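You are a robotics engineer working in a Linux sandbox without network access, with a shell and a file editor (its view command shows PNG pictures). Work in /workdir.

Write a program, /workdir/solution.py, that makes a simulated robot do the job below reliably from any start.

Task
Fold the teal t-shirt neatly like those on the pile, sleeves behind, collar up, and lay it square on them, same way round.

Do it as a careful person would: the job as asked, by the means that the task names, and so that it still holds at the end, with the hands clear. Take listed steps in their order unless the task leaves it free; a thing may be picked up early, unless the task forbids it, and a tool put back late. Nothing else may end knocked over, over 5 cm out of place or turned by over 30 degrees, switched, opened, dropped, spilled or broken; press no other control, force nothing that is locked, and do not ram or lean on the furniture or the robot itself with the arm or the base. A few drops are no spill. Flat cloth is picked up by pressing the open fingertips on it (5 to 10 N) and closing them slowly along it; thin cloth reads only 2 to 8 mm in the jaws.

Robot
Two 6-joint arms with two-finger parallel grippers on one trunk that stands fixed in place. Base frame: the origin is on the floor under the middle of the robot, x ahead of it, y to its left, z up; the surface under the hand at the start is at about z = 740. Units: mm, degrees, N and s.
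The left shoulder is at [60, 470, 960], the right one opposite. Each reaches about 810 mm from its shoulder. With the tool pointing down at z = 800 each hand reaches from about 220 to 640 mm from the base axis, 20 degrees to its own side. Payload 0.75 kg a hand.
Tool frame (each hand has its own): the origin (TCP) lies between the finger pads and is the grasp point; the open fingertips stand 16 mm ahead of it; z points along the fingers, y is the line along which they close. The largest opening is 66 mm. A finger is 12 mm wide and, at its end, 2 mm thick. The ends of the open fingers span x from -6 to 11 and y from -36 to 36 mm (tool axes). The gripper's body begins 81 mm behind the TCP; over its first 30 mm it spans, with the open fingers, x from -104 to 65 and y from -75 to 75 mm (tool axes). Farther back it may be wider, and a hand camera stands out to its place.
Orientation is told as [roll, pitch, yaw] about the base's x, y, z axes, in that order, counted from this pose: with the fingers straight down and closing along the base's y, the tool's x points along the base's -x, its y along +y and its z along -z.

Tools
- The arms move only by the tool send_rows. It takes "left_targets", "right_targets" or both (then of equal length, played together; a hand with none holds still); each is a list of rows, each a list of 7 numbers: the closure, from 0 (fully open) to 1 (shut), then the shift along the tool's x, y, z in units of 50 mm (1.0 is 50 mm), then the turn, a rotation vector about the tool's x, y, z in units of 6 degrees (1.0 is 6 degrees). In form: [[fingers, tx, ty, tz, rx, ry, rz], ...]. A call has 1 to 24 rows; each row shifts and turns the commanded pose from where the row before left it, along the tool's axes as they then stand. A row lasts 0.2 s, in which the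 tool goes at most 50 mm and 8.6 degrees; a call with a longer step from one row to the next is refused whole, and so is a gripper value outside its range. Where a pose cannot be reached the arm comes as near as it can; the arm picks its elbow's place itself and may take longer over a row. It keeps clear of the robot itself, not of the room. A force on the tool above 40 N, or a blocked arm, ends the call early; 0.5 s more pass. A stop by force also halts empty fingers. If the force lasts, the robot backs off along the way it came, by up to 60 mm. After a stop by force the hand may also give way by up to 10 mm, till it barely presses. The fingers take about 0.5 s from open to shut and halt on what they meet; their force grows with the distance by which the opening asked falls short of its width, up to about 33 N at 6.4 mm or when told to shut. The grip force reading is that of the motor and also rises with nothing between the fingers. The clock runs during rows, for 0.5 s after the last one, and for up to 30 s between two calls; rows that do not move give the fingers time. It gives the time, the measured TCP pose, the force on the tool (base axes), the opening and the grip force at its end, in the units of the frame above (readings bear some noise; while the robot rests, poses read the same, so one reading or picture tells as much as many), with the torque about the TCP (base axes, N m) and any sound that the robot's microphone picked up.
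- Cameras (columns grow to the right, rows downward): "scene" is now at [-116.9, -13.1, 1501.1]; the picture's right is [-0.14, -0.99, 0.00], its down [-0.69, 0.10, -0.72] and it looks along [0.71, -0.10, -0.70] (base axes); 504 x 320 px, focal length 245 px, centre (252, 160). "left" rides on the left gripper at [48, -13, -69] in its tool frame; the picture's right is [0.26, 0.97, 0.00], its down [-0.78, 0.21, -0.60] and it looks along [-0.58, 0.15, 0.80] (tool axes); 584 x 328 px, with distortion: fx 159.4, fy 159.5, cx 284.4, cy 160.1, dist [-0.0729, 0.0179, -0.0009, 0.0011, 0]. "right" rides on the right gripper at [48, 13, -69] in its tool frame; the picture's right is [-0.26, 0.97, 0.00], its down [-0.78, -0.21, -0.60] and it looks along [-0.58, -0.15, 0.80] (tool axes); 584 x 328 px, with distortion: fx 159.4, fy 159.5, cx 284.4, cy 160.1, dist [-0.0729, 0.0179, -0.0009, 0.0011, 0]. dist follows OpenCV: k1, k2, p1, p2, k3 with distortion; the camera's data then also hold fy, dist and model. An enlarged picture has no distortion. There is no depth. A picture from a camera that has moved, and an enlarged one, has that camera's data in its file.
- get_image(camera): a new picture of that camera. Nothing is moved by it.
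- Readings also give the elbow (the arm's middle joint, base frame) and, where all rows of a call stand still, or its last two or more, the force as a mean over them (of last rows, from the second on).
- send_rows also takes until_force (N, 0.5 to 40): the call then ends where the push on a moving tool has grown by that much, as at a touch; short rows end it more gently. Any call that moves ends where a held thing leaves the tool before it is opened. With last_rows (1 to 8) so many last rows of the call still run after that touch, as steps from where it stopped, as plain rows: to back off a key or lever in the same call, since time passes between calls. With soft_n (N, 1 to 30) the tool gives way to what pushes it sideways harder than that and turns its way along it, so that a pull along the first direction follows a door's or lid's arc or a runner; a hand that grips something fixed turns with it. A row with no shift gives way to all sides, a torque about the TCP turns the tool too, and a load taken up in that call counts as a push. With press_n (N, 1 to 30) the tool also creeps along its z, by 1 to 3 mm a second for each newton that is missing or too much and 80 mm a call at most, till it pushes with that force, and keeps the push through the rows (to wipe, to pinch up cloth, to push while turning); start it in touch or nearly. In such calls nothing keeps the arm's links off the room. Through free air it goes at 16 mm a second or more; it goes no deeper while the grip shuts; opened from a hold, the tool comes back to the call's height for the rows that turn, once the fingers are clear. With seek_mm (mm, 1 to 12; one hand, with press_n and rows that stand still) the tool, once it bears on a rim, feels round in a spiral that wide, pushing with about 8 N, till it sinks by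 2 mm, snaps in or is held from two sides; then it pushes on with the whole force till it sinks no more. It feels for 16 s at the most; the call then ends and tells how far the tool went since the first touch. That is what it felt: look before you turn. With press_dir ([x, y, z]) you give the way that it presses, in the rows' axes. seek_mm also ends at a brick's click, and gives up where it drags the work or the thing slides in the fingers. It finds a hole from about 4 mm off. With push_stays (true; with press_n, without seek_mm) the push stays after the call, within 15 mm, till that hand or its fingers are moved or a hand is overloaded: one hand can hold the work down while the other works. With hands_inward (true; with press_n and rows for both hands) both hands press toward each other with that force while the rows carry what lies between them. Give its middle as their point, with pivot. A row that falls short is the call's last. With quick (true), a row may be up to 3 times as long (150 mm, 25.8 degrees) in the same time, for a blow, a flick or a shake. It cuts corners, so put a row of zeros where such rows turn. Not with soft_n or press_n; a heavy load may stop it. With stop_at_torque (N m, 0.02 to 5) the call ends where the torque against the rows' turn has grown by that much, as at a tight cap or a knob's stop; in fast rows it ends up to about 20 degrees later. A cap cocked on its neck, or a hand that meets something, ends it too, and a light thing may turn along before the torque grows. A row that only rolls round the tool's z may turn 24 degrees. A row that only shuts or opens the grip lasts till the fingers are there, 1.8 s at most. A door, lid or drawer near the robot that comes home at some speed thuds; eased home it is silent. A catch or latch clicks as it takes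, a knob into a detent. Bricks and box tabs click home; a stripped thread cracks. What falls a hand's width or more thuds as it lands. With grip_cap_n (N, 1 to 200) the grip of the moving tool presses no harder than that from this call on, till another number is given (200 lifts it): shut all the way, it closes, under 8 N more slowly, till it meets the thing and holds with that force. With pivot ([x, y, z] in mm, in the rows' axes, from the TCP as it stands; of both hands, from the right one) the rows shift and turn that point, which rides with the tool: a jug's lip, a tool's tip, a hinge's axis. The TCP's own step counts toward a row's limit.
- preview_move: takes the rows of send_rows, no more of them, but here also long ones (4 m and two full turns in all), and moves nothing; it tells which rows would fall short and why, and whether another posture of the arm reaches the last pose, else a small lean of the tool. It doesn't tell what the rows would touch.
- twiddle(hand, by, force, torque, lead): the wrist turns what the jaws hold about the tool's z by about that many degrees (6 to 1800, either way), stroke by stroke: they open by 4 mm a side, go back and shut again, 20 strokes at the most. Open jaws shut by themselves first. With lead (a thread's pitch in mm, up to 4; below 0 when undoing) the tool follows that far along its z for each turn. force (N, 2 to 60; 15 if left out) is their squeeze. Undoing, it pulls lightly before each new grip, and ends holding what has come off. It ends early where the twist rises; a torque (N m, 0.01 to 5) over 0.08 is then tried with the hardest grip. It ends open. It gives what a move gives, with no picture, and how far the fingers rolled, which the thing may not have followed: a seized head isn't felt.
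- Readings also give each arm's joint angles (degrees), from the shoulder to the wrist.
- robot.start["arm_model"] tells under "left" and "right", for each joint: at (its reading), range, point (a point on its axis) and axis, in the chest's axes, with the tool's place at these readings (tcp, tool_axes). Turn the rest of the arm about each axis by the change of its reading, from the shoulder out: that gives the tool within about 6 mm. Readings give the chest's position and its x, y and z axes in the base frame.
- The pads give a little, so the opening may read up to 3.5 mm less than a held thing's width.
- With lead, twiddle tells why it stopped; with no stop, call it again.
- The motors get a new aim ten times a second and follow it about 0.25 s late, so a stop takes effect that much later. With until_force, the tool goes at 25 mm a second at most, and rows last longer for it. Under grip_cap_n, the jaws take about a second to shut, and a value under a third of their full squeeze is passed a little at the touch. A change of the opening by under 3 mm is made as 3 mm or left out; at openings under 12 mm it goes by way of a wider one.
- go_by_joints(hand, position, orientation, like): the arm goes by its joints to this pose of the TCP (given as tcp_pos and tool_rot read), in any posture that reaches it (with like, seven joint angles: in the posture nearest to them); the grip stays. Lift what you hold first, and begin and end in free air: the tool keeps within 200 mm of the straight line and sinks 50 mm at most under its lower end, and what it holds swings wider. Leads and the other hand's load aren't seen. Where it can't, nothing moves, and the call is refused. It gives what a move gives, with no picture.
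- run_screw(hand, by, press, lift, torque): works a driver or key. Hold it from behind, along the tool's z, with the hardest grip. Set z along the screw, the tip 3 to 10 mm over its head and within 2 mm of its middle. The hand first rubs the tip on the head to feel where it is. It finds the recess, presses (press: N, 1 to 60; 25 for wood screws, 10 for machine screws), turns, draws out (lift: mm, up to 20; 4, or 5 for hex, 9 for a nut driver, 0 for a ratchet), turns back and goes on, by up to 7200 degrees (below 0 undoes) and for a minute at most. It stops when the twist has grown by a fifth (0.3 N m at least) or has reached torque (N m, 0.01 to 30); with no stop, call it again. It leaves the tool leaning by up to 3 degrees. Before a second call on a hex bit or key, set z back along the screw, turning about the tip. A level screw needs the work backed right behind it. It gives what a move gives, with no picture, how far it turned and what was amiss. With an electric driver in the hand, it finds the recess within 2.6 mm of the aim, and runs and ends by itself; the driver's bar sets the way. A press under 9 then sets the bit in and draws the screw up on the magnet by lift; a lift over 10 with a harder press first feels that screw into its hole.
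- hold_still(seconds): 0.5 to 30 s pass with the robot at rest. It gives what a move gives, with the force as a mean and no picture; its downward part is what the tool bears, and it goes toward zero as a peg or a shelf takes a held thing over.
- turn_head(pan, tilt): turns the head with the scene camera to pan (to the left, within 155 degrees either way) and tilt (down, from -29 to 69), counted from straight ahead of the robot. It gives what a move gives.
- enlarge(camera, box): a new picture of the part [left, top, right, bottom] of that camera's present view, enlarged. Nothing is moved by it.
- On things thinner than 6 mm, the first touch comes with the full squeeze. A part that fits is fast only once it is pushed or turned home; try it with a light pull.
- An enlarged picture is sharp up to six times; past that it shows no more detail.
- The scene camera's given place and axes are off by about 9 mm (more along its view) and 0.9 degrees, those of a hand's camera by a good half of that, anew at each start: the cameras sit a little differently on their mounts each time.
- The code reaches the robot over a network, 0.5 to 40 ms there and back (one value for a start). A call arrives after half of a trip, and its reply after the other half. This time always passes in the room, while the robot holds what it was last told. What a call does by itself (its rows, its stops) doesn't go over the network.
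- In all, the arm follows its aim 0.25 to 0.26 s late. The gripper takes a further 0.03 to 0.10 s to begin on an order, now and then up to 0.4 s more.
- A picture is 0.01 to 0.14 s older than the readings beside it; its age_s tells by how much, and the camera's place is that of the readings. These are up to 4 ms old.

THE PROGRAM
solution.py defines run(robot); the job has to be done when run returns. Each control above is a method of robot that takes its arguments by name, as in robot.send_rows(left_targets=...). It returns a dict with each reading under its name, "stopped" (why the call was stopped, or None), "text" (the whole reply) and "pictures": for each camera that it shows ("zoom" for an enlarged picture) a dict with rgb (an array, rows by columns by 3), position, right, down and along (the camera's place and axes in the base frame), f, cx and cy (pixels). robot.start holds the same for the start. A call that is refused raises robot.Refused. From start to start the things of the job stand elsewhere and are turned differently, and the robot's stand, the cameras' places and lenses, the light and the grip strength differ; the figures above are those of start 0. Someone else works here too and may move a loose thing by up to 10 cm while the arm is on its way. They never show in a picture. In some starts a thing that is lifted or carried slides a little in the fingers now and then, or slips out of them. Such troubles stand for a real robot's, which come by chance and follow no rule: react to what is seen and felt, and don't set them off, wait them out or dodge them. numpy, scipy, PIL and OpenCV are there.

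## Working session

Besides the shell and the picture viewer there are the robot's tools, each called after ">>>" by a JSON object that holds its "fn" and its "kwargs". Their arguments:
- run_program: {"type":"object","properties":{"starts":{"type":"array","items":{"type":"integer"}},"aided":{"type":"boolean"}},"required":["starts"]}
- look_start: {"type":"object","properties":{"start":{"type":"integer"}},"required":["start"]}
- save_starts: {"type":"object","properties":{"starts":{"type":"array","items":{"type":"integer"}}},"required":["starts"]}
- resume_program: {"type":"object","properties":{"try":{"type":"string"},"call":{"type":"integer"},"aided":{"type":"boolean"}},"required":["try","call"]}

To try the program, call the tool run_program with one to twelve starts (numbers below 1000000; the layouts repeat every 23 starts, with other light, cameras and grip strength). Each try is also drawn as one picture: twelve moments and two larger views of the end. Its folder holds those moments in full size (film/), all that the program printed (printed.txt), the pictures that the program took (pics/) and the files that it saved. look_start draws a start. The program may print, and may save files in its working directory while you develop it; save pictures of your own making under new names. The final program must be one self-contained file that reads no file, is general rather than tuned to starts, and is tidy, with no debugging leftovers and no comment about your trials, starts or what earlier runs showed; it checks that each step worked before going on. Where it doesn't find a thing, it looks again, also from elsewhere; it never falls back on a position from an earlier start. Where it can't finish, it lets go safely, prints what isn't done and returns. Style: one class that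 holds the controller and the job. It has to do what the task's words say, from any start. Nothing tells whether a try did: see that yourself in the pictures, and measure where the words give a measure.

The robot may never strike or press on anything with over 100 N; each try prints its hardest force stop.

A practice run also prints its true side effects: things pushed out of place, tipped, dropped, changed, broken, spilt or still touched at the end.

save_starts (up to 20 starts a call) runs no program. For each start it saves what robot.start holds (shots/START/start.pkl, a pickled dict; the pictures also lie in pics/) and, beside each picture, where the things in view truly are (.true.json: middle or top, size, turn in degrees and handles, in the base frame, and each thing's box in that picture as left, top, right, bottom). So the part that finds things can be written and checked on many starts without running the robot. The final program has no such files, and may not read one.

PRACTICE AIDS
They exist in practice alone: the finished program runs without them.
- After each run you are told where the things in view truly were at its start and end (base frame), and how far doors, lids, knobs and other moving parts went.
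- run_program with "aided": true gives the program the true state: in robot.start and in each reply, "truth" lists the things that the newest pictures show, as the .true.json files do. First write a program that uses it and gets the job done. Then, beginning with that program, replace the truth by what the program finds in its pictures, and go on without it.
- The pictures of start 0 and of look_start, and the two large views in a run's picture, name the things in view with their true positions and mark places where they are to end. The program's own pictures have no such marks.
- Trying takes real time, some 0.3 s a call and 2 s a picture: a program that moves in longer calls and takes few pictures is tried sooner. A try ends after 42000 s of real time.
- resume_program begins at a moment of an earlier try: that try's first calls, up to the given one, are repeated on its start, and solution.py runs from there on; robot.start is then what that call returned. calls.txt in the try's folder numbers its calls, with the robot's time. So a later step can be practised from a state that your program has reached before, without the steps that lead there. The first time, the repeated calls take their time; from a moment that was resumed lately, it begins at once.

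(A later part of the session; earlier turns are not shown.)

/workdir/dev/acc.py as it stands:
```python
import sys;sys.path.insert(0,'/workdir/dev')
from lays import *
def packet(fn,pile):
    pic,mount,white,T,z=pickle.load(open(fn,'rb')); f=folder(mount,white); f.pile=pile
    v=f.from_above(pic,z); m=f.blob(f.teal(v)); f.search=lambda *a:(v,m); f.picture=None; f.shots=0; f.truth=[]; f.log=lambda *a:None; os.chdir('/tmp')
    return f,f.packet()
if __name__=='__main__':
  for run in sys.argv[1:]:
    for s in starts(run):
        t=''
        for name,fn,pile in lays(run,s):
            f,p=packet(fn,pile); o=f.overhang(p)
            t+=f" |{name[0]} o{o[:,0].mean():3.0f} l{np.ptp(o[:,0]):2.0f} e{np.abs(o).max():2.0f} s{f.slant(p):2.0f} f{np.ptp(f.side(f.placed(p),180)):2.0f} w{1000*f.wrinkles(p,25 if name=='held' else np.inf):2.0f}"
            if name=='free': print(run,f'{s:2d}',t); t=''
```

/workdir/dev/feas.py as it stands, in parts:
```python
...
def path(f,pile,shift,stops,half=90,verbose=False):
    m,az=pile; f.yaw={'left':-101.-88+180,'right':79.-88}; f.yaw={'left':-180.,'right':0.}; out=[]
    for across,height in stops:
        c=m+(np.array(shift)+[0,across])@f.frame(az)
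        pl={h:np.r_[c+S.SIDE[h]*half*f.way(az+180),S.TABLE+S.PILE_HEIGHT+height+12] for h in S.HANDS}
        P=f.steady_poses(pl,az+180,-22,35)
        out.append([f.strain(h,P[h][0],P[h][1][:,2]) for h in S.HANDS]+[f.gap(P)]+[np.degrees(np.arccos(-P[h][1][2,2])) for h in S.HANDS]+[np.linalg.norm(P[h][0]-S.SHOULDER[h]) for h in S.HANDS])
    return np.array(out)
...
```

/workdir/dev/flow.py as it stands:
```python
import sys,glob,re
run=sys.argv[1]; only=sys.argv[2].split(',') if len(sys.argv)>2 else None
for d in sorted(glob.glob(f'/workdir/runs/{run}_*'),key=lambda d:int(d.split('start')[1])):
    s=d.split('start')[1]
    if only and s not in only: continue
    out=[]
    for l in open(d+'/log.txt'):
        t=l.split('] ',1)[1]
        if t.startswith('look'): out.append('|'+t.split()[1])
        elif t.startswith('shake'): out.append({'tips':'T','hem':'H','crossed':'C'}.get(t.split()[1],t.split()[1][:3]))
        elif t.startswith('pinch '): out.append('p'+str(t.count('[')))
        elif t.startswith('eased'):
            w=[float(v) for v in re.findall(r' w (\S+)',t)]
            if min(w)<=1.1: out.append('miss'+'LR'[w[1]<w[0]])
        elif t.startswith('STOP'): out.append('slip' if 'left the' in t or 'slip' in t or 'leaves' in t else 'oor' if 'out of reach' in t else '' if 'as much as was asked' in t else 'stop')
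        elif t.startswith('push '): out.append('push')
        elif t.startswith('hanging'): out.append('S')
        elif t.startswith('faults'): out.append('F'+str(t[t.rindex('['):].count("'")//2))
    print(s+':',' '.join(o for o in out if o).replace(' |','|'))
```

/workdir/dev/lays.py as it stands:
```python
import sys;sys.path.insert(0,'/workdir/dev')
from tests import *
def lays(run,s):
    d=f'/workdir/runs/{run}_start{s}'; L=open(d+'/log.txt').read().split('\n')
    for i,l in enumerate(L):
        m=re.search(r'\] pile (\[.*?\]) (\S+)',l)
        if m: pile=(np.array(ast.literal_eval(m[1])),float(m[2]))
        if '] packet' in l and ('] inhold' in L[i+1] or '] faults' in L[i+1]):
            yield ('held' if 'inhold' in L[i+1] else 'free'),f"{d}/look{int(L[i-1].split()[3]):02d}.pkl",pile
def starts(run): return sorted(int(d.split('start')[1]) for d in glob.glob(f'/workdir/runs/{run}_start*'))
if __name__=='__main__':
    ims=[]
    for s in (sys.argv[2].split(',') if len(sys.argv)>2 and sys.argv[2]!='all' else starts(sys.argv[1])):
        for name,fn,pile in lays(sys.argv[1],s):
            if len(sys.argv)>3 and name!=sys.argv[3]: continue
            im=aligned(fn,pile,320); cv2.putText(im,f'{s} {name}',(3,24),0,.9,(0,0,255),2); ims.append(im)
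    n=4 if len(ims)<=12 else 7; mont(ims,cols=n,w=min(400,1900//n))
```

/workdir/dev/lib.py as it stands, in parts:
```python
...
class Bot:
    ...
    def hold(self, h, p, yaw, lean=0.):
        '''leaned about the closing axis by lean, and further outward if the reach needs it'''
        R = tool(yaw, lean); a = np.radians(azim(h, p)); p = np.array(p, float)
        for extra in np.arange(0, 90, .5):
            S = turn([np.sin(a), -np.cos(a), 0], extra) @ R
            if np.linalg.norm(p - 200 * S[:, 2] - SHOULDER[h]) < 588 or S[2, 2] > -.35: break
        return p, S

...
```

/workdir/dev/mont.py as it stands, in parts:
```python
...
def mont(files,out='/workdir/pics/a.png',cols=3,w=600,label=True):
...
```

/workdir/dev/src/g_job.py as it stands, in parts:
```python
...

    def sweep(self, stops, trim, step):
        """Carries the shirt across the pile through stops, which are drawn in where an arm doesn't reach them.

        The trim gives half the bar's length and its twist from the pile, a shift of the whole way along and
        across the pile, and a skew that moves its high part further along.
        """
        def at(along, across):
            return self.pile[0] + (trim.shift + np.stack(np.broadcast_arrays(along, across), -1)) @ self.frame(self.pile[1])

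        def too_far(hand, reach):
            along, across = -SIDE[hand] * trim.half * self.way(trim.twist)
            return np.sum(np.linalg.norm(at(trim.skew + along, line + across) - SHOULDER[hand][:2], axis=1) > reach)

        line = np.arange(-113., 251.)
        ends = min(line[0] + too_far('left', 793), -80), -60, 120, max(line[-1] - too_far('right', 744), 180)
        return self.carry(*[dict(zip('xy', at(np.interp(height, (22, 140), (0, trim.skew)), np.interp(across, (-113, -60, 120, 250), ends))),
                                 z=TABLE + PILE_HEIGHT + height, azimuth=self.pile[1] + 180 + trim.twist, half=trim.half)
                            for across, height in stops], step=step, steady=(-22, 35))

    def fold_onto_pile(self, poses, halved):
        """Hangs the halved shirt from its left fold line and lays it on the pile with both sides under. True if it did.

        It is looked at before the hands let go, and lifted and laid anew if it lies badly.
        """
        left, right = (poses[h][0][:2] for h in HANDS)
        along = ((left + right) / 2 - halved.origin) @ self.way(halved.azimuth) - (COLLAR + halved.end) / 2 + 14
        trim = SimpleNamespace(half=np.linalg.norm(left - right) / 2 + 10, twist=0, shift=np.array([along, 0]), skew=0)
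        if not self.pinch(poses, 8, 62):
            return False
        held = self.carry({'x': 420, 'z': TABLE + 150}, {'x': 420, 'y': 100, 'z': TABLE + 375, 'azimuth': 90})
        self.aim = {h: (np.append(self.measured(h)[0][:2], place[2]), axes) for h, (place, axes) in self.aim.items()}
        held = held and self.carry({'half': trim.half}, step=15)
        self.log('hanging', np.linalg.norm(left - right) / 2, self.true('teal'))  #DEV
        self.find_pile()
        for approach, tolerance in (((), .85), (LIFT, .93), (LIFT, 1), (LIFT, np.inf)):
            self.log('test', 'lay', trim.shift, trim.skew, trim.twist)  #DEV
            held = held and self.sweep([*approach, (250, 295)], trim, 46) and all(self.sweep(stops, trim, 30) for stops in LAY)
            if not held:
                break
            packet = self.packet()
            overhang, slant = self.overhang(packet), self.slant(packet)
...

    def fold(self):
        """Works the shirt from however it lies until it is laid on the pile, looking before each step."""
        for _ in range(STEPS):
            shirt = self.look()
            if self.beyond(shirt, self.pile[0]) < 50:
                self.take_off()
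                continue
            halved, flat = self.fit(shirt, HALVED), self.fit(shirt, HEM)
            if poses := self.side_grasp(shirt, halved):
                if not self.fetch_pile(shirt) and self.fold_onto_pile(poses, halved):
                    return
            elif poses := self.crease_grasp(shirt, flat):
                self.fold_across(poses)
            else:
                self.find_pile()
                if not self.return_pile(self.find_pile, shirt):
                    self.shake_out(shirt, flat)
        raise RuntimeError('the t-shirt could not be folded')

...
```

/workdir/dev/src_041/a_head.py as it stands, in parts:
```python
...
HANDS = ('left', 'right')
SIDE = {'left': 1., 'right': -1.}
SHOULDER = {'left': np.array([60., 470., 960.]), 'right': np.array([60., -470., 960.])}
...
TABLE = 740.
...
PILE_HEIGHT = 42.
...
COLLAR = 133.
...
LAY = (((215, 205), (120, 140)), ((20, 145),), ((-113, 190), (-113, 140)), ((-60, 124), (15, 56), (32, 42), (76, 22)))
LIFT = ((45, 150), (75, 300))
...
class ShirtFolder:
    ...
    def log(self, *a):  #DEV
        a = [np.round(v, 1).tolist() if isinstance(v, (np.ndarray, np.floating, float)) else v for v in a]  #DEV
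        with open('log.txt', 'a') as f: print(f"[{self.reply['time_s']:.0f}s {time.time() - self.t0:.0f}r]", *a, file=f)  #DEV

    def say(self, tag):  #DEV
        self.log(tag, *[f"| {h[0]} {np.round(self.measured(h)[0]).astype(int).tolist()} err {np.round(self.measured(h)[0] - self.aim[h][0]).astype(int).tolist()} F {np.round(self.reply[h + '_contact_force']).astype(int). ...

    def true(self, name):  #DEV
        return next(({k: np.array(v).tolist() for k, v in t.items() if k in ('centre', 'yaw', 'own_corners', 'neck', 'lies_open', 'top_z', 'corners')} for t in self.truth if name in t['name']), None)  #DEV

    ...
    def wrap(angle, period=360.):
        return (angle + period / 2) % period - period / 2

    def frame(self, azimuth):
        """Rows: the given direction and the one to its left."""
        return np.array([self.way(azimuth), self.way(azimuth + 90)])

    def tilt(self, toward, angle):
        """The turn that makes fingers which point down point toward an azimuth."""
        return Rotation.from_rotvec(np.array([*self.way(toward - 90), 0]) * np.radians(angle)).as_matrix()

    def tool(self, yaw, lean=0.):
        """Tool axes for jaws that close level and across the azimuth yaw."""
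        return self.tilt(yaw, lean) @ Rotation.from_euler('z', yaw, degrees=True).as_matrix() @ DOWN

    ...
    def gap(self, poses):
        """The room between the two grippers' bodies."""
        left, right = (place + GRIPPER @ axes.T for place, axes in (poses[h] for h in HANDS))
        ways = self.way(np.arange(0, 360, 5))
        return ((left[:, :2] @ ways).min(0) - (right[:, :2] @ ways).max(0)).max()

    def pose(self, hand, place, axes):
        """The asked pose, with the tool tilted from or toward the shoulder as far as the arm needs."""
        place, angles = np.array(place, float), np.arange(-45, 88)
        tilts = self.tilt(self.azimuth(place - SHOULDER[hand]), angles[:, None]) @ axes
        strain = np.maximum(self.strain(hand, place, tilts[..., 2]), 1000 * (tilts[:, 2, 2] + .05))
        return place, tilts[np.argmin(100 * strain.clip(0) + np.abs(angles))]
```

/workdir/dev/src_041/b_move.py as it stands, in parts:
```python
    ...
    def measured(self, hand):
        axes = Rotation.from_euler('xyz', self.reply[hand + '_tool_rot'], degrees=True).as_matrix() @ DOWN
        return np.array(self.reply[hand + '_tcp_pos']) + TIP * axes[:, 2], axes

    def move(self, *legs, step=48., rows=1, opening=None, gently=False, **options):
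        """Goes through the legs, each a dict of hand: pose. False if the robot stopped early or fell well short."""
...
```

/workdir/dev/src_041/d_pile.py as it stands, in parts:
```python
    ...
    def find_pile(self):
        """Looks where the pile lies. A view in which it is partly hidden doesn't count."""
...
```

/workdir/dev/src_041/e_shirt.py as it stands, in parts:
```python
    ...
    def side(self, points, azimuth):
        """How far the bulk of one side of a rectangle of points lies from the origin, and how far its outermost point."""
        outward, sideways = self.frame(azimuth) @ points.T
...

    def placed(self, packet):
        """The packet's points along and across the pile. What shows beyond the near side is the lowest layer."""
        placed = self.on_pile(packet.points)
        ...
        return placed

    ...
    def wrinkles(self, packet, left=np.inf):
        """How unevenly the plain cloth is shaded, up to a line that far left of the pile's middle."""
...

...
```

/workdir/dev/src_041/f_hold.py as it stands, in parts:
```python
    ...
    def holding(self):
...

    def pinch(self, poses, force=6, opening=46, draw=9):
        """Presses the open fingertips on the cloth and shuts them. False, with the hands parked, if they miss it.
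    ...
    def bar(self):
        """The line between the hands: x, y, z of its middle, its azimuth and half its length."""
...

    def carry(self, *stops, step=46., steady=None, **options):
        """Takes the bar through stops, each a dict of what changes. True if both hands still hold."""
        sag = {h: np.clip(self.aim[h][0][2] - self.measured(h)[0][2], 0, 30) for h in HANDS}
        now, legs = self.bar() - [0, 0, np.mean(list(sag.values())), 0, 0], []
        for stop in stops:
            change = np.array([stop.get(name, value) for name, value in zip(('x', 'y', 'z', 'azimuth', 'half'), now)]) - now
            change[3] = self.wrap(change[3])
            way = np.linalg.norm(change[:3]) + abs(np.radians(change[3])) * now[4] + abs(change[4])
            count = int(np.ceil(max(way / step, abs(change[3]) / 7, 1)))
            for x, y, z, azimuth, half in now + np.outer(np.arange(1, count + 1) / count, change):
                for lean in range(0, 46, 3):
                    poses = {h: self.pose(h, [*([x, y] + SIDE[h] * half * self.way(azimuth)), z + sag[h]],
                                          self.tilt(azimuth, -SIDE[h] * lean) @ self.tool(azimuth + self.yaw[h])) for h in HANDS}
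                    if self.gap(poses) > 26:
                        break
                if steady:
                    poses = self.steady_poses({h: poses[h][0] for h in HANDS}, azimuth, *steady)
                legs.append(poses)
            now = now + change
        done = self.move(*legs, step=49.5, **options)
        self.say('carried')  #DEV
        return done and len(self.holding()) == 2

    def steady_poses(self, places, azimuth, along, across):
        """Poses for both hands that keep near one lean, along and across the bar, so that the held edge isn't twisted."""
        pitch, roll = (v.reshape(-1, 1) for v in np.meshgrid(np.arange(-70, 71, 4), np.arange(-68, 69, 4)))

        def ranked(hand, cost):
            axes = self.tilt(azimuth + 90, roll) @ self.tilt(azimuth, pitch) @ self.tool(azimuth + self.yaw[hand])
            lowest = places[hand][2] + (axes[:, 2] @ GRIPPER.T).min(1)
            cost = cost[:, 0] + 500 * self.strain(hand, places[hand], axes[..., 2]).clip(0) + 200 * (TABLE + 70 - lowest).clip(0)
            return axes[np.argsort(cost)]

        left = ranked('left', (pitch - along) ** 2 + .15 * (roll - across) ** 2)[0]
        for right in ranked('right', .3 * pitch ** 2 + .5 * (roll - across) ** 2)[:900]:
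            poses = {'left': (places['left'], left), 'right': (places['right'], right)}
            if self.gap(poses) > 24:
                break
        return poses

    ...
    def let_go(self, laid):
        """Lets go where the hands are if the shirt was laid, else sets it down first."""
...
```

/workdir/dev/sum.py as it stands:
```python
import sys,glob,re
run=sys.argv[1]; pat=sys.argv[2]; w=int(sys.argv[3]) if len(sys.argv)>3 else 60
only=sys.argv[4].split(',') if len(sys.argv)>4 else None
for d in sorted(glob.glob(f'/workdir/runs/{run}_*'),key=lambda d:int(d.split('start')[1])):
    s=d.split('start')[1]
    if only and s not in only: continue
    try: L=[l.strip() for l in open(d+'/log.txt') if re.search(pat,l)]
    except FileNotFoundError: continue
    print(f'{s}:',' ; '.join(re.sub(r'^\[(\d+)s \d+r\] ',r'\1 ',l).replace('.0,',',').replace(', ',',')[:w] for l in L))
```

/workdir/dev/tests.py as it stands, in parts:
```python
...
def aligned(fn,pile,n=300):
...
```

```bash
cd /workdir && python3 - <<'E'
p='dev/src/g_job.py'; s=open(p).read()
old=s[s.index("    def sweep("):s.index("    def fold(self):")]
new='''    def sweep(self, stops, trim, step):
        """Carries the shirt across the pile through stops, which are drawn in where an arm doesn't reach them.

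        The trim gives half the bar's length, its twist from the pile, its shift along and across the pile,
        and its rise while the shirt hangs.
        """
        def at(along, across):
            return self.pile[0] + (trim.shift + np.stack(np.broadcast_arrays(along, across), -1)) @ self.frame(self.pile[1])

        def too_far(hand, reach):
            along, across = -SIDE[hand] * trim.half * self.way(trim.twist)
            return np.sum(np.linalg.norm(at(along, line + across) - SHOULDER[hand][:2], axis=1) > reach)

        line = np.arange(-113., 251.)
        ends = min(line[0] + too_far('left', 793), -80), -60, 120, max(line[-1] - too_far('right', 743), 180)
        return self.carry(*[dict(zip('xy', at(0, np.interp(across, (line[0], -60, 120, line[-1]), ends))),
                                 z=TABLE + PILE_HEIGHT + height, azimuth=self.pile[1] + 180 + trim.twist,
                                 half=trim.half, rise=np.interp(height, (30, 135), (0, trim.rise)))
                            for across, height in stops], step=step, steady=(-22, 35))

    def fold_onto_pile(self, poses, halved):
        """Hangs the halved shirt from its left fold line and lays it on the pile with both sides under. True if it did.

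        It is looked at before the hands let go, and lifted and laid anew if it lies badly.
        """
        left, right = (poses[h][0][:2] for h in HANDS)
        along = ((left + right) / 2 - halved.origin) @ self.way(halved.azimuth) - (COLLAR + halved.end) / 2 + 13
        trim = SimpleNamespace(half=np.linalg.norm(left - right) / 2 + 10, twist=0, shift=np.array([along, 0]), rise=2)
        if not self.pinch(poses, 8, 62):
            return False
        held = self.carry({'x': 420, 'z': TABLE + 150}, {'x': 420, 'y': 100, 'z': TABLE + 375, 'azimuth': 90})
        self.aim = {h: (np.append(self.measured(h)[0][:2], place[2]), axes) for h, (place, axes) in self.aim.items()}
        held = held and self.carry({'half': trim.half}, step=15)
        self.log('hanging', np.linalg.norm(left - right) / 2, self.true('teal'))  #DEV
        self.find_pile()
        for approach, tolerance in (((), .85), (LIFT, .95), (LIFT, 1.05), (LIFT, np.inf)):
            self.log('test', 'lay', trim.shift, trim.rise, trim.twist)  #DEV
            held = held and self.sweep([*approach, (250, 295)], trim, 46) and all(self.sweep(stops, trim, 30) for stops in LAY)
            if not held:
                break
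            packet = self.packet()
            overhang, slant, flap = self.overhang(packet), self.slant(packet), np.ptp(self.side(self.placed(packet), 180))
            self.log('inhold', overhang, 'flap', flap, self.wrinkles(packet, 25) * 1000, 'slant', slant)  #DEV
            if max(np.abs(overhang).max() / 20, np.ptp(overhang[:, 0]) / 22, abs(slant) / 7.5, flap / 13.5,
                   self.wrinkles(packet, 25) / .036) < tolerance:
                break
            off = np.clip(overhang.mean(0) - [7, 0], -20, 20)
            trim.shift -= [.5, .75] * off
            trim.rise = np.clip(trim.rise - 1.1 * off[0] + .5 * flap, -20, 26)
            trim.twist = np.clip(trim.twist - .6 * slant, -3, 6)
        return self.let_go(held)

'''
open(p,'w').write(s.replace(old,new))
p='dev/src/f_hold.py'; s=open(p).read()
old=s[s.index("    def carry("):s.index("    def steady_poses(")]
new='''    def carry(self, *stops, step=46., steady=None, **options):
        """Takes the bar through stops, each a dict of what changes. True if both hands still hold.

        A stop's rise is how much higher the right hand is than the left.
        """
        sag = {h: np.clip(self.aim[h][0][2] - self.measured(h)[0][2], 0, 30) for h in HANDS}
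        now, legs = np.append(self.bar() - [0, 0, np.mean(list(sag.values())), 0, 0], stops[0].get('rise', 0)), []
        for stop in stops:
            change = np.array([stop.get(name, value) for name, value in zip(('x', 'y', 'z', 'azimuth', 'half', 'rise'), now)]) - now
            change[3] = self.wrap(change[3])
            way = np.linalg.norm(change[:3]) + abs(np.radians(change[3])) * now[4] + abs(change[4])
            count = int(np.ceil(max(way / step, abs(change[3]) / 7, 1)))
            for x, y, z, azimuth, half, rise in now + np.outer(np.arange(1, count + 1) / count, change):
                places = {h: [x, y, z + sag[h]] + SIDE[h] * np.append(half * self.way(azimuth), -rise / 2) for h in HANDS}
                legs.append(self.steady_poses(places, azimuth, *steady) if steady else self.upright_poses(places, azimuth))
            now = now + change
        done = self.move(*legs, step=49.5, **options)
        self.say('carried')  #DEV
        return done and len(self.holding()) == 2

    def upright_poses(self, places, azimuth):
        """Poses for both hands that lean apart only as far as the grippers need."""
        for lean in range(0, 46, 3):
            poses = {h: self.pose(h, places[h], self.tilt(azimuth, -SIDE[h] * lean) @ self.tool(azimuth + self.yaw[h])) for h in HANDS}
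            if self.gap(poses) > 26:
                break
        return poses

'''
open(p,'w').write(s.replace(old,new))
E
sh dev/build.sh; timeout 500 python3 dev/mock2.py -v 2>&1 | grep -A8 "test lay" | head -30; python3 dev/looks.py 042 42 300 0:12 6
```

```text
1020 solution.py
[192] test lay [-1.0, 0.0] 2 0
   overreach right 4 [ 563.  -42. 1091.]
   carried ([412.0, 48.0, 1076.0], 41) ([569.0, -32.0, 1078.0], 48) 36
   carried ([353.0, -67.0, 921.0], 41) ([510.0, -147.0, 923.0], 11) 30
   carried ([308.0, -157.0, 926.0], 41) ([465.0, -236.0, 928.0], 24) 26
   carried ([247.0, -275.0, 921.0], 63) ([404.0, -355.0, 923.0], 36) 28
   carried ([333.0, -107.0, 804.0], 41) ([490.0, -187.0, 804.0], 18) 30
[206] packet [383.0, 92.0] -1.0 None None
[206] inhold [[-201.0, 249.0], [-79.0, 340.0]] flap 315.0 0.0 slant 0.0
[206] test lay [9.0, -15.0] 26.0 0.0
   carried ([414.0, 30.0, 1064.0], 41) ([571.0, -49.0, 1090.0], 48) 36
   carried ([355.0, -85.0, 909.0], 41) ([512.0, -165.0, 935.0], 11) 30
   carried ([310.0, -174.0, 914.0], 41) ([467.0, -254.0, 940.0], 28) 24
   carried ([249.0, -293.0, 909.0], 67) ([406.0, -373.0, 935.0], 36) 42
   carried ([335.0, -125.0, 804.0], 41) ([492.0, -204.0, 804.0], 21) 28
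[218] packet [359.0, -214.0] -25.0 None None
[218] inhold [[-5.0, -20.0], [-18.0, 4.0]] flap 5.0 26.308405 slant 6.0
[218] test lay [18.0, -9.0] 26.0 -3.0
   carried ([427.0, 36.0, 1064.0], 41) ([580.0, -52.0, 1090.0], 48) 36
   carried ([368.0, -80.0, 909.0], 41) ([521.0, -168.0, 935.0], 11) 31
   carried ([323.0, -169.0, 914.0], 41) ([475.0, -257.0, 940.0], 24) 27
   carried ([263.0, -288.0, 909.0], 65) ([415.0, -376.0, 935.0], 36) 56
   carried ([348.0, -119.0, 804.0], 41) ([501.0, -207.0, 804.0], 18) 31
[231] packet [359.0, -214.0] -25.0 None None
[231] inhold [[-5.0, -20.0], [-18.0, 4.0]] flap 5.0 26.308405 slant 6.0
[239] packet [359.0, -214.0] -25.0 None None
```

View /workdir/pics/a.png

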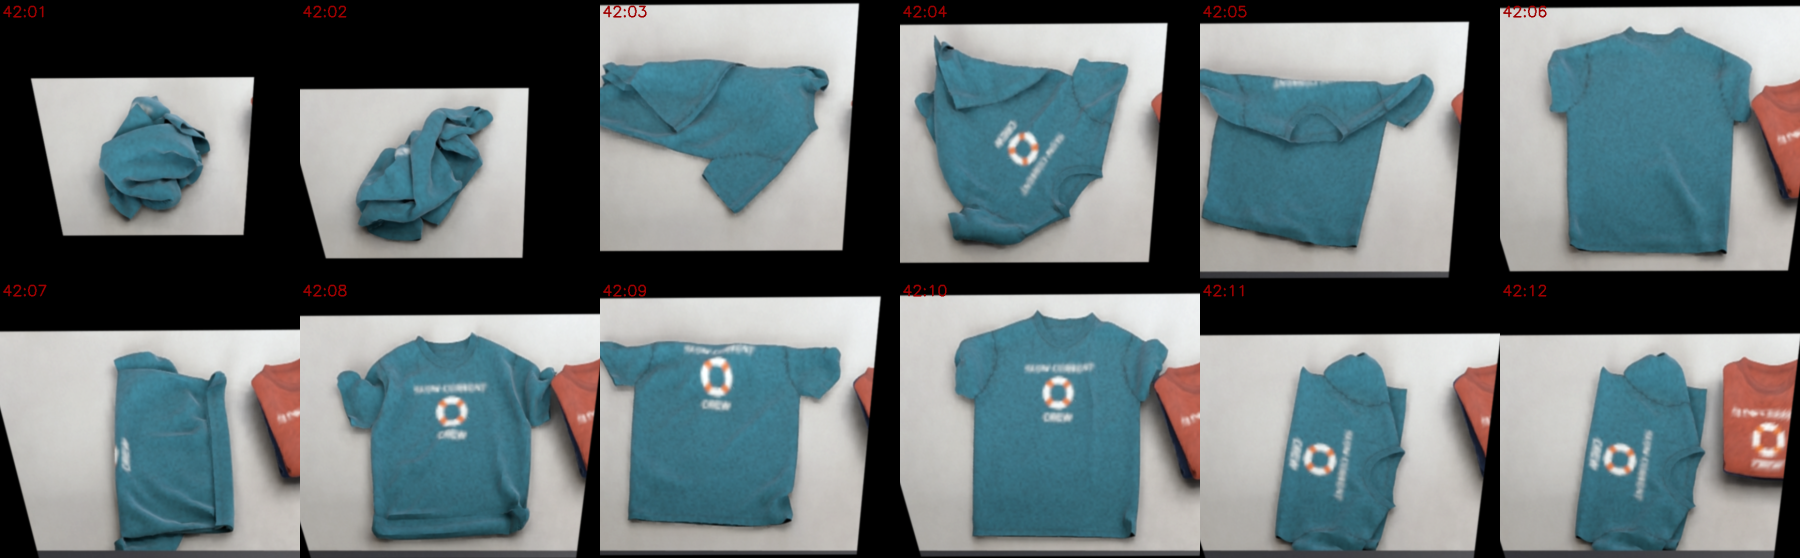

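>>> {"fn": "run_program", "kwargs": {"starts": [74,77,78,79,81,82,75,88,73,85,69,87]}}

```text
start 74: the program ran to its end; ended at 191 s after 138 calls; force stops 0; side effects: none; picture: runs/043_start74/film.png
truly, at the start (base frame, mm): teal crew t-shirt middle [416.0, 44.0, 768.0], its own corners (two of the hem, then the upper outer ends) [[351.0, 49.0, 742.0], [397.0, -31.0, 742.0], [432.0, -51.0, 741.0], [357.0, 116.0, 741.0]], the middle of its top edge [518.0, 44.0, 742.0], 21% lying open; folded red crew t-shirt middle [360.0, -413.0, 771.0], turned -90.0 degrees; folded blue crew t-shirt middle [371.0, -422.0, 750.0], turned -93.0 degrees
truly, at the end (base frame, mm): teal crew t-shirt middle [342.0, -410.0, 795.0], its own corners (two of the hem, then the upper outer ends) [[464.0, -360.0, 783.0], [424.0, -424.0, 783.0], [325.0, -378.0, 782.0], [393.0, -440.0, 787.0]], the middle of its top edge [452.0, -419.0, 792.0], 27% lying open; folded red crew t-shirt middle [355.0, -415.0, 771.0], turned -87.0 degrees; folded blue crew t-shirt middle [369.0, -417.0, 750.0], turned -89.0 degrees

start 77: the program ran to its end; ended at 231 s after 147 calls; force stops 0; side effects: none; picture: runs/043_start77/film.png
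truly, at the start (base frame, mm): teal crew t-shirt middle [411.0, 115.0, 768.0], its own corners (two of the hem, then the upper outer ends) [[346.0, 117.0, 742.0], [395.0, 39.0, 742.0], [431.0, 20.0, 741.0], [349.0, 184.0, 741.0]], the middle of its top edge [513.0, 119.0, 742.0], 20% lying open; folded red crew t-shirt middle [430.0, -385.0, 771.0], turned -101.0 degrees; folded blue crew t-shirt middle [438.0, -399.0, 750.0], turned -104.0 degrees
truly, at the end (base frame, mm): teal crew t-shirt middle [438.0, -387.0, 794.0], its own corners (two of the hem, then the upper outer ends) [[543.0, -384.0, 783.0], [521.0, -413.0, 783.0], [454.0, -343.0, 782.0], [489.0, -423.0, 792.0]], the middle of its top edge [548.0, -392.0, 787.0], 28% lying open; folded red crew t-shirt middle [439.0, -398.0, 771.0], turned -90.0 degrees; folded blue crew t-shirt middle [447.0, -393.0, 750.0], turned -96.0 degrees

start 78: the program ran to its end; ended at 600 s after 394 calls; force stops 0; side effects: none; picture: runs/043_start78/film.png
truly, at the start (base frame, mm): teal crew t-shirt middle [484.0, 153.0, 768.0], its own corners (two of the hem, then the upper outer ends) [[420.0, 167.0, 742.0], [452.0, 82.0, 742.0], [485.0, 56.0, 741.0], [436.0, 233.0, 741.0]], the middle of its top edge [585.0, 137.0, 742.0], 20% lying open; folded red crew t-shirt middle [391.0, -245.0, 771.0], turned -83.0 degrees; folded blue crew t-shirt middle [404.0, -248.0, 750.0], turned -86.0 degrees
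truly, at the end (base frame, mm): teal crew t-shirt middle [402.0, -241.0, 794.0], its own corners (two of the hem, then the upper outer ends) [[499.0, -170.0, 779.0], [478.0, -226.0, 783.0], [416.0, -172.0, 783.0], [437.0, -272.0, 794.0]], the middle of its top edge [515.0, -246.0, 782.0], 27% lying open

start 79: the program ran to its end; ended at 216 s after 157 calls; force stops 0; side effects: none; picture: runs/043_start79/film.png
truly, at the start (base frame, mm): teal crew t-shirt middle [557.0, 186.0, 768.0], its own corners (two of the hem, then the upper outer ends) [[498.0, 214.0, 742.0], [511.0, 123.0, 742.0], [537.0, 91.0, 741.0], [527.0, 274.0, 741.0]], the middle of its top edge [652.0, 149.0, 742.0], 21% lying open; folded red crew t-shirt middle [542.0, -304.0, 771.0], turned -103.0 degrees; folded blue crew t-shirt middle [550.0, -317.0, 750.0], turned -105.0 degrees
truly, at the end (base frame, mm): teal crew t-shirt middle [543.0, -294.0, 797.0], its own corners (two of the hem, then the upper outer ends) [[651.0, -294.0, 783.0], [606.0, -301.0, 795.0], [579.0, -233.0, 782.0], [551.0, -331.0, 798.0]], the middle of its top edge [656.0, -332.0, 785.0], 27% lying open; yellow wide-footed mug middle [3.0, 737.0, 772.0], turned 30.0 degrees

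start 81: the program ran to its end; ended at 205 s after 137 calls; force stops 0; side effects: none; picture: runs/043_start81/film.png
truly, at the start (base frame, mm): teal crew t-shirt middle [439.0, 64.0, 768.0], its own corners (two of the hem, then the upper outer ends) [[374.0, 65.0, 742.0], [424.0, -11.0, 742.0], [461.0, -30.0, 741.0], [375.0, 132.0, 741.0]], the middle of its top edge [541.0, 71.0, 742.0], 20% lying open; folded red crew t-shirt middle [327.0, -251.0, 771.0], turned -80.0 degrees; folded blue crew t-shirt middle [341.0, -251.0, 750.0], turned -83.0 degrees
truly, at the end (base frame, mm): teal crew t-shirt middle [323.0, -254.0, 793.0], its own corners (two of the hem, then the upper outer ends) [[422.0, -196.0, 783.0], [419.0, -250.0, 783.0], [365.0, -195.0, 782.0], [328.0, -304.0, 799.0]], the middle of its top edge [428.0, -232.0, 789.0], 27% lying open

start 82: the program ran to its end; ended at 193 s after 131 calls; force stops 0; side effects: none; picture: runs/043_start82/film.png
truly, at the start (base frame, mm): teal crew t-shirt middle [439.0, 66.0, 768.0], its own corners (two of the hem, then the upper outer ends) [[384.0, 102.0, 742.0], [385.0, 10.0, 742.0], [406.0, -25.0, 741.0], [422.0, 158.0, 741.0]], the middle of its top edge [528.0, 16.0, 742.0], 20% lying open; folded red crew t-shirt middle [450.0, -357.0, 771.0], turned -115.0 degrees; folded blue crew t-shirt middle [455.0, -363.0, 750.0], turned -117.0 degrees
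truly, at the end (base frame, mm): teal crew t-shirt middle [442.0, -371.0, 792.0], its own corners (two of the hem, then the upper outer ends) [[551.0, -353.0, 783.0], [534.0, -427.0, 783.0], [502.0, -343.0, 783.0], [451.0, -407.0, 791.0]], the middle of its top edge [552.0, -395.0, 785.0], 28% lying open; folded red crew t-shirt middle [445.0, -364.0, 771.0], turned -105.0 degrees; folded blue crew t-shirt middle [454.0, -364.0, 750.0], turned -110.0 degrees

start 75: the program ran to its end; ended at 198 s after 134 calls; force stops 0; side effects: none; picture: runs/043_start75/film.png
truly, at the start (base frame, mm): teal crew t-shirt middle [325.0, 105.0, 768.0], its own corners (two of the hem, then the upper outer ends) [[267.0, 136.0, 742.0], [277.0, 45.0, 742.0], [301.0, 11.0, 741.0], [299.0, 195.0, 741.0]], the middle of its top edge [419.0, 64.0, 742.0], 20% lying open; folded red crew t-shirt middle [446.0, -388.0, 771.0], turned -72.0 degrees
truly, at the end (base frame, mm): teal crew t-shirt middle [432.0, -387.0, 793.0], its own corners (two of the hem, then the upper outer ends) [[526.0, -302.0, 794.0], [525.0, -385.0, 783.0], [425.0, -353.0, 783.0], [476.0, -404.0, 796.0]], the middle of its top edge [538.0, -351.0, 786.0], 29% lying open; folded red crew t-shirt middle [444.0, -386.0, 771.0], turned -72.0 degrees; folded blue crew t-shirt middle [456.0, -384.0, 750.0], turned -74.0 degrees

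start 88: the program ran to its end; ended at 189 s after 130 calls; force stops 0; side effects: none; picture: runs/043_start88/film.png
truly, at the start (base frame, mm): teal crew t-shirt middle [427.0, 85.0, 768.0], its own corners (two of the hem, then the upper outer ends) [[362.0, 82.0, 742.0], [417.0, 8.0, 742.0], [454.0, -8.0, 741.0], [359.0, 149.0, 741.0]], the middle of its top edge [528.0, 97.0, 742.0], 20% lying open; folded red crew t-shirt middle [470.0, -212.0, 771.0], turned -72.0 degrees; folded blue crew t-shirt middle [483.0, -212.0, 750.0], turned -75.0 degrees
truly, at the end (base frame, mm): teal crew t-shirt middle [481.0, -201.0, 793.0], its own corners (two of the hem, then the upper outer ends) [[545.0, -97.0, 783.0], [550.0, -167.0, 783.0], [476.0, -142.0, 783.0], [532.0, -209.0, 792.0]], the middle of its top edge [586.0, -153.0, 781.0], 28% lying open

start 73: the program ran to its end; ended at 190 s after 131 calls; force stops 0; side effects: none; picture: runs/043_start73/film.png
truly, at the start (base frame, mm): teal crew t-shirt middle [335.0, 49.0, 768.0], its own corners (two of the hem, then the upper outer ends) [[272.0, 66.0, 742.0], [301.0, -21.0, 742.0], [332.0, -48.0, 741.0], [290.0, 131.0, 741.0]], the middle of its top edge [435.0, 30.0, 742.0], 21% lying open; folded red crew t-shirt middle [453.0, -315.0, 771.0], turned -110.0 degrees; folded blue crew t-shirt middle [458.0, -323.0, 750.0], turned -113.0 degrees
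truly, at the end (base frame, mm): teal crew t-shirt middle [452.0, -332.0, 792.0], its own corners (two of the hem, then the upper outer ends) [[565.0, -343.0, 783.0], [545.0, -395.0, 782.0], [503.0, -298.0, 783.0], [461.0, -388.0, 791.0]], the middle of its top edge [555.0, -357.0, 789.0], 27% lying open; folded red crew t-shirt middle [450.0, -325.0, 771.0], turned -107.0 degrees

start 85: the program ran to its end; ended at 197 s after 134 calls; force stops 0; side effects: none; picture: runs/043_start85/film.png
truly, at the start (base frame, mm): teal crew t-shirt middle [408.0, 39.0, 768.0], its own corners (two of the hem, then the upper outer ends) [[343.0, 39.0, 742.0], [395.0, -37.0, 742.0], [431.0, -55.0, 741.0], [343.0, 106.0, 741.0]], the middle of its top edge [510.0, 47.0, 742.0], 20% lying open; folded red crew t-shirt middle [383.0, -327.0, 771.0], turned -63.0 degrees; folded blue crew t-shirt middle [396.0, -332.0, 750.0], turned -65.0 degrees
truly, at the end (base frame, mm): teal crew t-shirt middle [397.0, -304.0, 793.0], its own corners (two of the hem, then the upper outer ends) [[466.0, -224.0, 783.0], [483.0, -268.0, 783.0], [403.0, -244.0, 783.0], [439.0, -320.0, 791.0]], the middle of its top edge [487.0, -241.0, 782.0], 28% lying open; folded red crew t-shirt middle [396.0, -309.0, 771.0], turned -56.0 degrees

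start 69: the program ran to its end; ended at 206 s after 142 calls; force stops 0; side effects: none; picture: runs/043_start69/film.png
truly, at the start (base frame, mm): teal crew t-shirt middle [446.0, 159.0, 768.0], its own corners (two of the hem, then the upper outer ends) [[381.0, 168.0, 742.0], [421.0, 85.0, 742.0], [455.0, 63.0, 741.0], [391.0, 234.0, 741.0]], the middle of its top edge [547.0, 152.0, 742.0], 21% lying open; folded red crew t-shirt middle [342.0, -359.0, 771.0], turned -90.0 degrees; folded blue crew t-shirt middle [353.0, -367.0, 750.0], turned -92.0 degrees
truly, at the end (base frame, mm): teal crew t-shirt middle [350.0, -350.0, 794.0], its own corners (two of the hem, then the upper outer ends) [[458.0, -316.0, 783.0], [438.0, -357.0, 783.0], [383.0, -299.0, 783.0], [383.0, -393.0, 793.0]], the middle of its top edge [458.0, -351.0, 785.0], 27% lying open; folded red crew t-shirt middle [348.0, -353.0, 771.0], turned -88.0 degrees; folded blue crew t-shirt middle [360.0, -357.0, 750.0], turned -89.0 degrees

start 87: the program ran to its end; ended at 185 s after 130 calls; force stops 0; side effects: none; picture: runs/043_start87/film.png
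truly, at the start (base frame, mm): teal crew t-shirt middle [461.0, 157.0, 768.0], its own corners (two of the hem, then the upper outer ends) [[396.0, 159.0, 742.0], [445.0, 81.0, 742.0], [481.0, 62.0, 741.0], [399.0, 226.0, 741.0]], the middle of its top edge [563.0, 161.0, 742.0], 21% lying open; folded red crew t-shirt middle [426.0, -256.0, 771.0], turned -82.0 degrees; folded blue crew t-shirt middle [440.0, -258.0, 750.0], turned -85.0 degrees
truly, at the end (base frame, mm): teal crew t-shirt middle [433.0, -249.0, 793.0], its own corners (two of the hem, then the upper outer ends) [[520.0, -219.0, 783.0], [510.0, -240.0, 784.0], [458.0, -191.0, 783.0], [459.0, -288.0, 791.0]], the middle of its top edge [542.0, -219.0, 784.0], 28% lying open
```

```bash
cd /workdir && cp -r dev/src dev/src_043; python3 dev/flow.py 043; python3 dev/acc.py 043; python3 dev/sum.py 043 'faults' 190; cat runs/043_*/printed.txt; python3 dev/lays.py 043 all free
```

```text
69: |1 T p2|2 H p2|3 p2 oor|4 push|5 p2 S|6|7|8 F0 push|9
73: |1 T p2|2 H p2|3 p2 oor|4 push|5 p2 S|6|7 F0 push|8
74: |1 T p2|2 H p2|3 p2 oor|4 push|5 p2 S|6|7 F0 push|8
75: |1 T p2|2 H p2|3 p2 oor oor|4 push|5 p2 S|6|7 F0 push|8
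77: |1 T p2|2 H p2|3 p2 oor|4 push|5 p2 S|6|7|8|9 F0 push|10
78: |1 T p2|2 H p2|3 p2 oor|4 push|5 p2 S slip|6 push|7 T p2|8 T p2|9 T p2|10 T p2|11 H p2|12 C p2|13 p2 oor|14 sle p2|15 H p2|16 p2 oor|17 push|18 p2 S|19|20|21|22 oor|23 F0 push|24
79: |1 p1 missR|2 T p2|3 H p2|4 p2 oor|5 push|6 p2 S|7|8 F0 push|9 push|10
81: |1 T p2|2 H p2|3 p2 oor|4 push|5 p2 S|6|7|8 F0 push|9
82: |1 T p2|2 H p2|3 p2 oor|4 push|5 p2 S|6|7 F0 push|8
85: |1 T p2|2 H p2|3 p2 oor|4 push|5 p2 S|6|7 F0 push|8
87: |1 T p2|2 H p2|3 p2 oor|4 push|5 p2 S|6|7 F0 push|8
88: |1 T p2|2 H p2|3 p2 oor|4 push|5 p2 S|6 oor|7 F0 push|8
043 69  |h o -9 l 9 e14 s-1 f14 w20 |h o 14 l 9 e18 s-2 f 0 w24 |f o 13 l 1 e13 s-2 f 0 w23
043 73  |h o 10 l 2 e15 s-0 f 0 w13 |f o 11 l 1 e12 s-1 f 0 w13
043 74  |h o  3 l15 e10 s-4 f 0 w21 |f o  4 l11 e 9 s-4 f 0 w19
043 75  |h o -3 l10 e 8 s 2 f 0 w23 |f o  1 l 5 e 7 s 1 f 3 w23
043 77  |h o-14 l 3 e15 s-3 f15 w16 |h o -9 l 4 e24 s 2 f11 w16 |h o  7 l 6 e10 s-5 f 2 w16 |f o  9 l 1 e 9 s-5 f 0 w18
043 78  |h o  2 l 3 e17 s 1 f 9 w21 |h o 13 l14 e20 s-3 f 0 w19 |h o -3 l 6 e 9 s 2 f17 w24 |h o 15 l 6 e18 s 0 f 2 w17 |f o 11 l15 e18 s 0 f 2 w14
043 79  |h o  2 l 1 e14 s-2 f 0 w26 |f o  4 l 2 e 7 s-3 f 0 w24
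043 81  |h o 20 l 9 e25 s-5 f 0 w17 |h o 10 l 1 e11 s-0 f 0 w17 |f o  9 l 2 e11 s 0 f 0 w16
043 82  |h o 14 l 4 e16 s-5 f 0 w17 |f o  9 l 6 e18 s-5 f 0 w20
043 85  |h o  9 l 3 e11 s-1 f 0 w16 |f o  7 l13 e13 s-2 f 0 w15
043 87  |h o 10 l10 e15 s 2 f 0 w18 |f o  5 l 4 e 7 s 1 f 0 w16
043 88  |h o  0 l 9 e 7 s 2 f 0 w21 |f o  8 l 3 e10 s 1 f 0 w16
69: 186 faults [233.5,180.5] edges [[12.1,8.5],[12.9,3.7]] fill 88.1 out 2.9 wr 22.700000762939453 print 4048 [-35.4,3.5] []
73: 172 faults [228.9,191.7] edges [[11.8,-12.1],[10.3,-6.5]] fill 87.0 out 5.5 wr 13.399999618530273 print 4339 [-35.4,15.1] []
74: 170 faults [218.9,199.4] edges [[9.3,-2.9],[-2.1,8.3]] fill 85.0 out 7.8 wr 19.0 print 3694 [-36,15.0] []
75: 176 faults [225.7,195.9] edges [[3.3,-2.0],[-2,7.1]] fill 89.5 out 4.4 wr 23.5 print 3754 [-38.3,9.0] []
77: 210 faults [223.4,193.8] edges [[9.1,3.9],[8.4,7.8]] fill 86.5 out 7.8 wr 18.200000762939453 print 3831 [-29.2,2.6] []
78: 583 faults [212.6,176.7] edges [[18.3,13.7],[3.3,3.1]] fill 92.7 out 2.7 wr 13.899999618530273 print 4260 [-21.8,-14.0] []
79: 184 faults [227.5,174.3] edges [[5.7,7.2],[3.5,-6.3]] fill 89.8 out 3.4 wr 24.299999237060547 print 4532 [-16.8,-2.7] []
81: 188 faults [225.6,182.8] edges [[10.7,6.8],[8.3,-1.0]] fill 89.0 out 7.6 wr 16.399999618530273 print 4433 [-34.3,-0.9] []
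82: 174 faults [223.7,208.2] edges [[12.5,-18.2],[6.4,5.6]] fill 86.1 out 8.3 wr 20.100000381469727 print 3973 [-29.8,2.2] []
85: 176 faults [217.9,184.5] edges [[13.3,7.1],[0.5,4.7]] fill 92.5 out 2.2 wr 15.300000190734863 print 4449 [-22.5,-0.9] []
87: 167 faults [224.8,184.0] edges [[6.7,6.2],[2.5,1.2]] fill 90.1 out 4.3 wr 16.5 print 4559 [-21.5,0.6] []
88: 172 faults [226.9,185.4] edges [[10,5.0],[7,2.0]] fill 91.5 out 1.5 wr 15.699999809265137 print 3709 [-28,-6.1] []
```

View /workdir/pics/a.png

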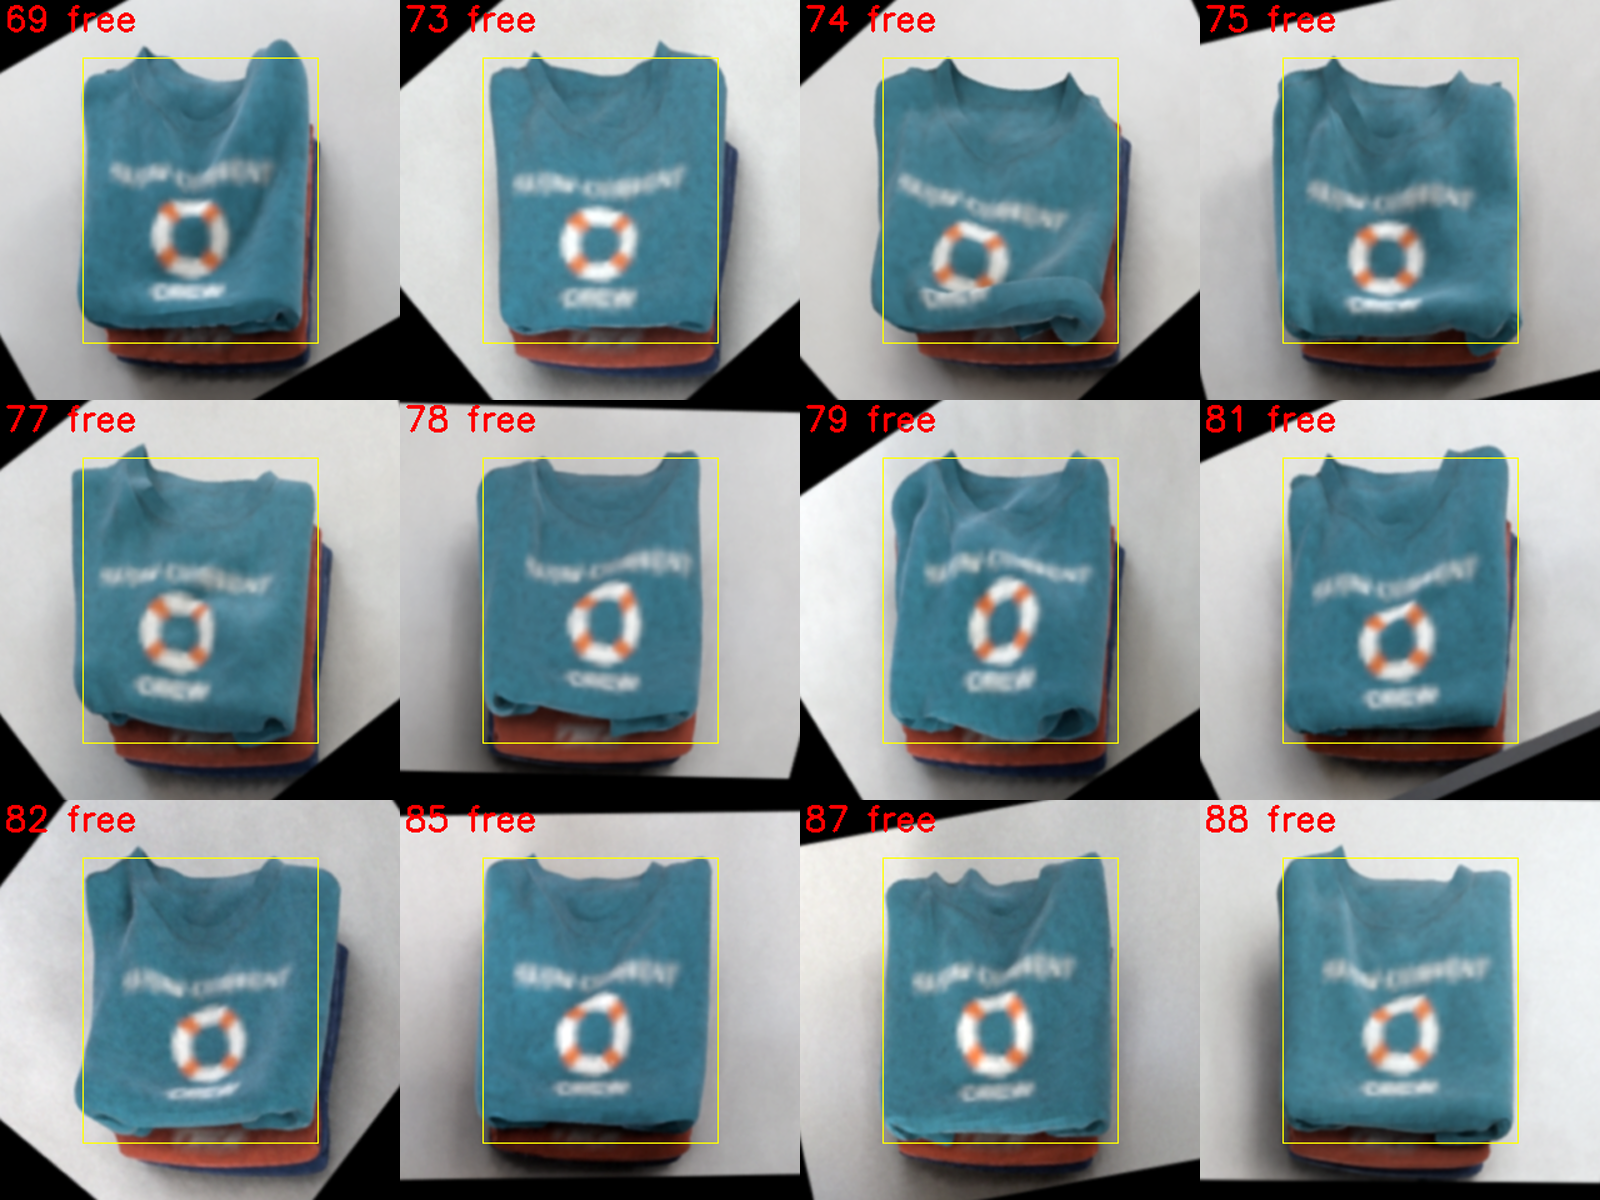

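```bash
cd /workdir && cat > dev/acc2.py <<'E'
import sys;sys.path.insert(0,'/workdir/dev')
from acc import *
R=[]
for run in sys.argv[1:]:
    for s in starts(run):
        n=0
        for name,fn,pile in lays(run,s):
            if name=='held': last=(fn,pile); n+=1; continue
            f,p=packet(*last); P=f.placed(p); Q=P[P[:,1]<25]; a=len(Q)/(np.ptp(P[:,0])*np.ptp(Q[:,1])); hl=cv2.contourArea(cv2.convexHull(Q.astype(np.float32)))/(np.ptp(P[:,0])*np.ptp(Q[:,1]))
            ho=np.ptp(f.side(P,0))
            f,p=packet(fn,pile); P=f.placed(p)@f.frame(p.azimuth-pile[1]).T; fill=len(P)/np.ptp(P,axis=0).prod(); mid=(P.min(0)+P.max(0))/2
            R.append((fill,a,hl,ho,np.ptp(f.side(P-mid,0)),n,pile[1],run,s,fn,pile)); n=0
R.sort(key=lambda r:r[0]); A=np.array([r[:7] for r in R]); print(np.corrcoef(A.T)[0].round(2),np.percentile(A,[10,25,50,75,90],axis=0).round(2))
for r in R[:16]: print(r[7],r[8],r[8]%23,np.round(r[:7],2))
ims=[]
for r in R[:16]:
    im=aligned(r[9],r[10],320); cv2.putText(im,f'{r[7]} {r[8]} {100*r[0]:.0f}',(3,24),0,.9,(0,0,255),2); ims.append(im)
os.chdir('/workdir'); mont(ims,cols=8,w=240)
E
python3 dev/acc2.py 037 038 039 041 043
```

```text
[ 1.    0.25  0.56 -0.27 -0.59 -0.12  0.4 ] [[  0.86   0.79   0.87  10.08   8.11   1.   -42.5 ]
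 [  0.87   0.84   0.89  12.31   9.62   1.   -33.75]
 [  0.9    0.88   0.92  15.    12.03   1.   -15.  ]
 [  0.91   0.91   0.94  19.66  14.91   2.    -6.  ]
 [  0.92   0.93   0.95  22.64  18.49   3.     0.  ]]
038 16 16 [ 0.83  0.74  0.89 26.44 17.77  1.   -8.4 ]
037 19 19 [ 0.83  0.72  0.79 39.35 23.67  2.   -1.4 ]
037 12 12 [  0.84   0.85   0.88  22.58  24.55   3.   -20.8 ]
043 74 5 [  0.85   0.85   0.87  15.75  12.93   1.   -42.  ]
038 5 5 [  0.85   0.83   0.86  14.71  13.88   1.   -50.5 ]
037 4 4 [  0.86   0.86   0.89  19.31  18.55   1.   -42.5 ]
037 12 12 [  0.86   0.86   0.88  22.03  18.9    2.   -20.8 ]
039 35 12 [  0.86   0.85   0.87  27.08  23.52   3.   -14.  ]
043 82 13 [  0.86   0.85   0.88  21.28  12.03   1.   -53.  ]
038 13 13 [  0.86   0.88   0.89  13.03  14.97   1.   -56.3 ]
038 13 13 [  0.86   0.84   0.85  19.08  11.65   1.   -53.4 ]
037 10 10 [  0.86   0.88   0.9   12.44  12.48   1.   -35.7 ]
041 51 5 [  0.86   0.88   0.9    9.52  13.25   4.   -42.5 ]
037 33 10 [  0.86   0.87   0.93  25.11  20.63   1.   -34.  ]
038 0 0 [  0.87   0.88   0.9   14.8   16.22   1.   -31.1 ]
043 77 8 [  0.87   0.86   0.86  16.62  17.9    3.   -38.8 ]
```

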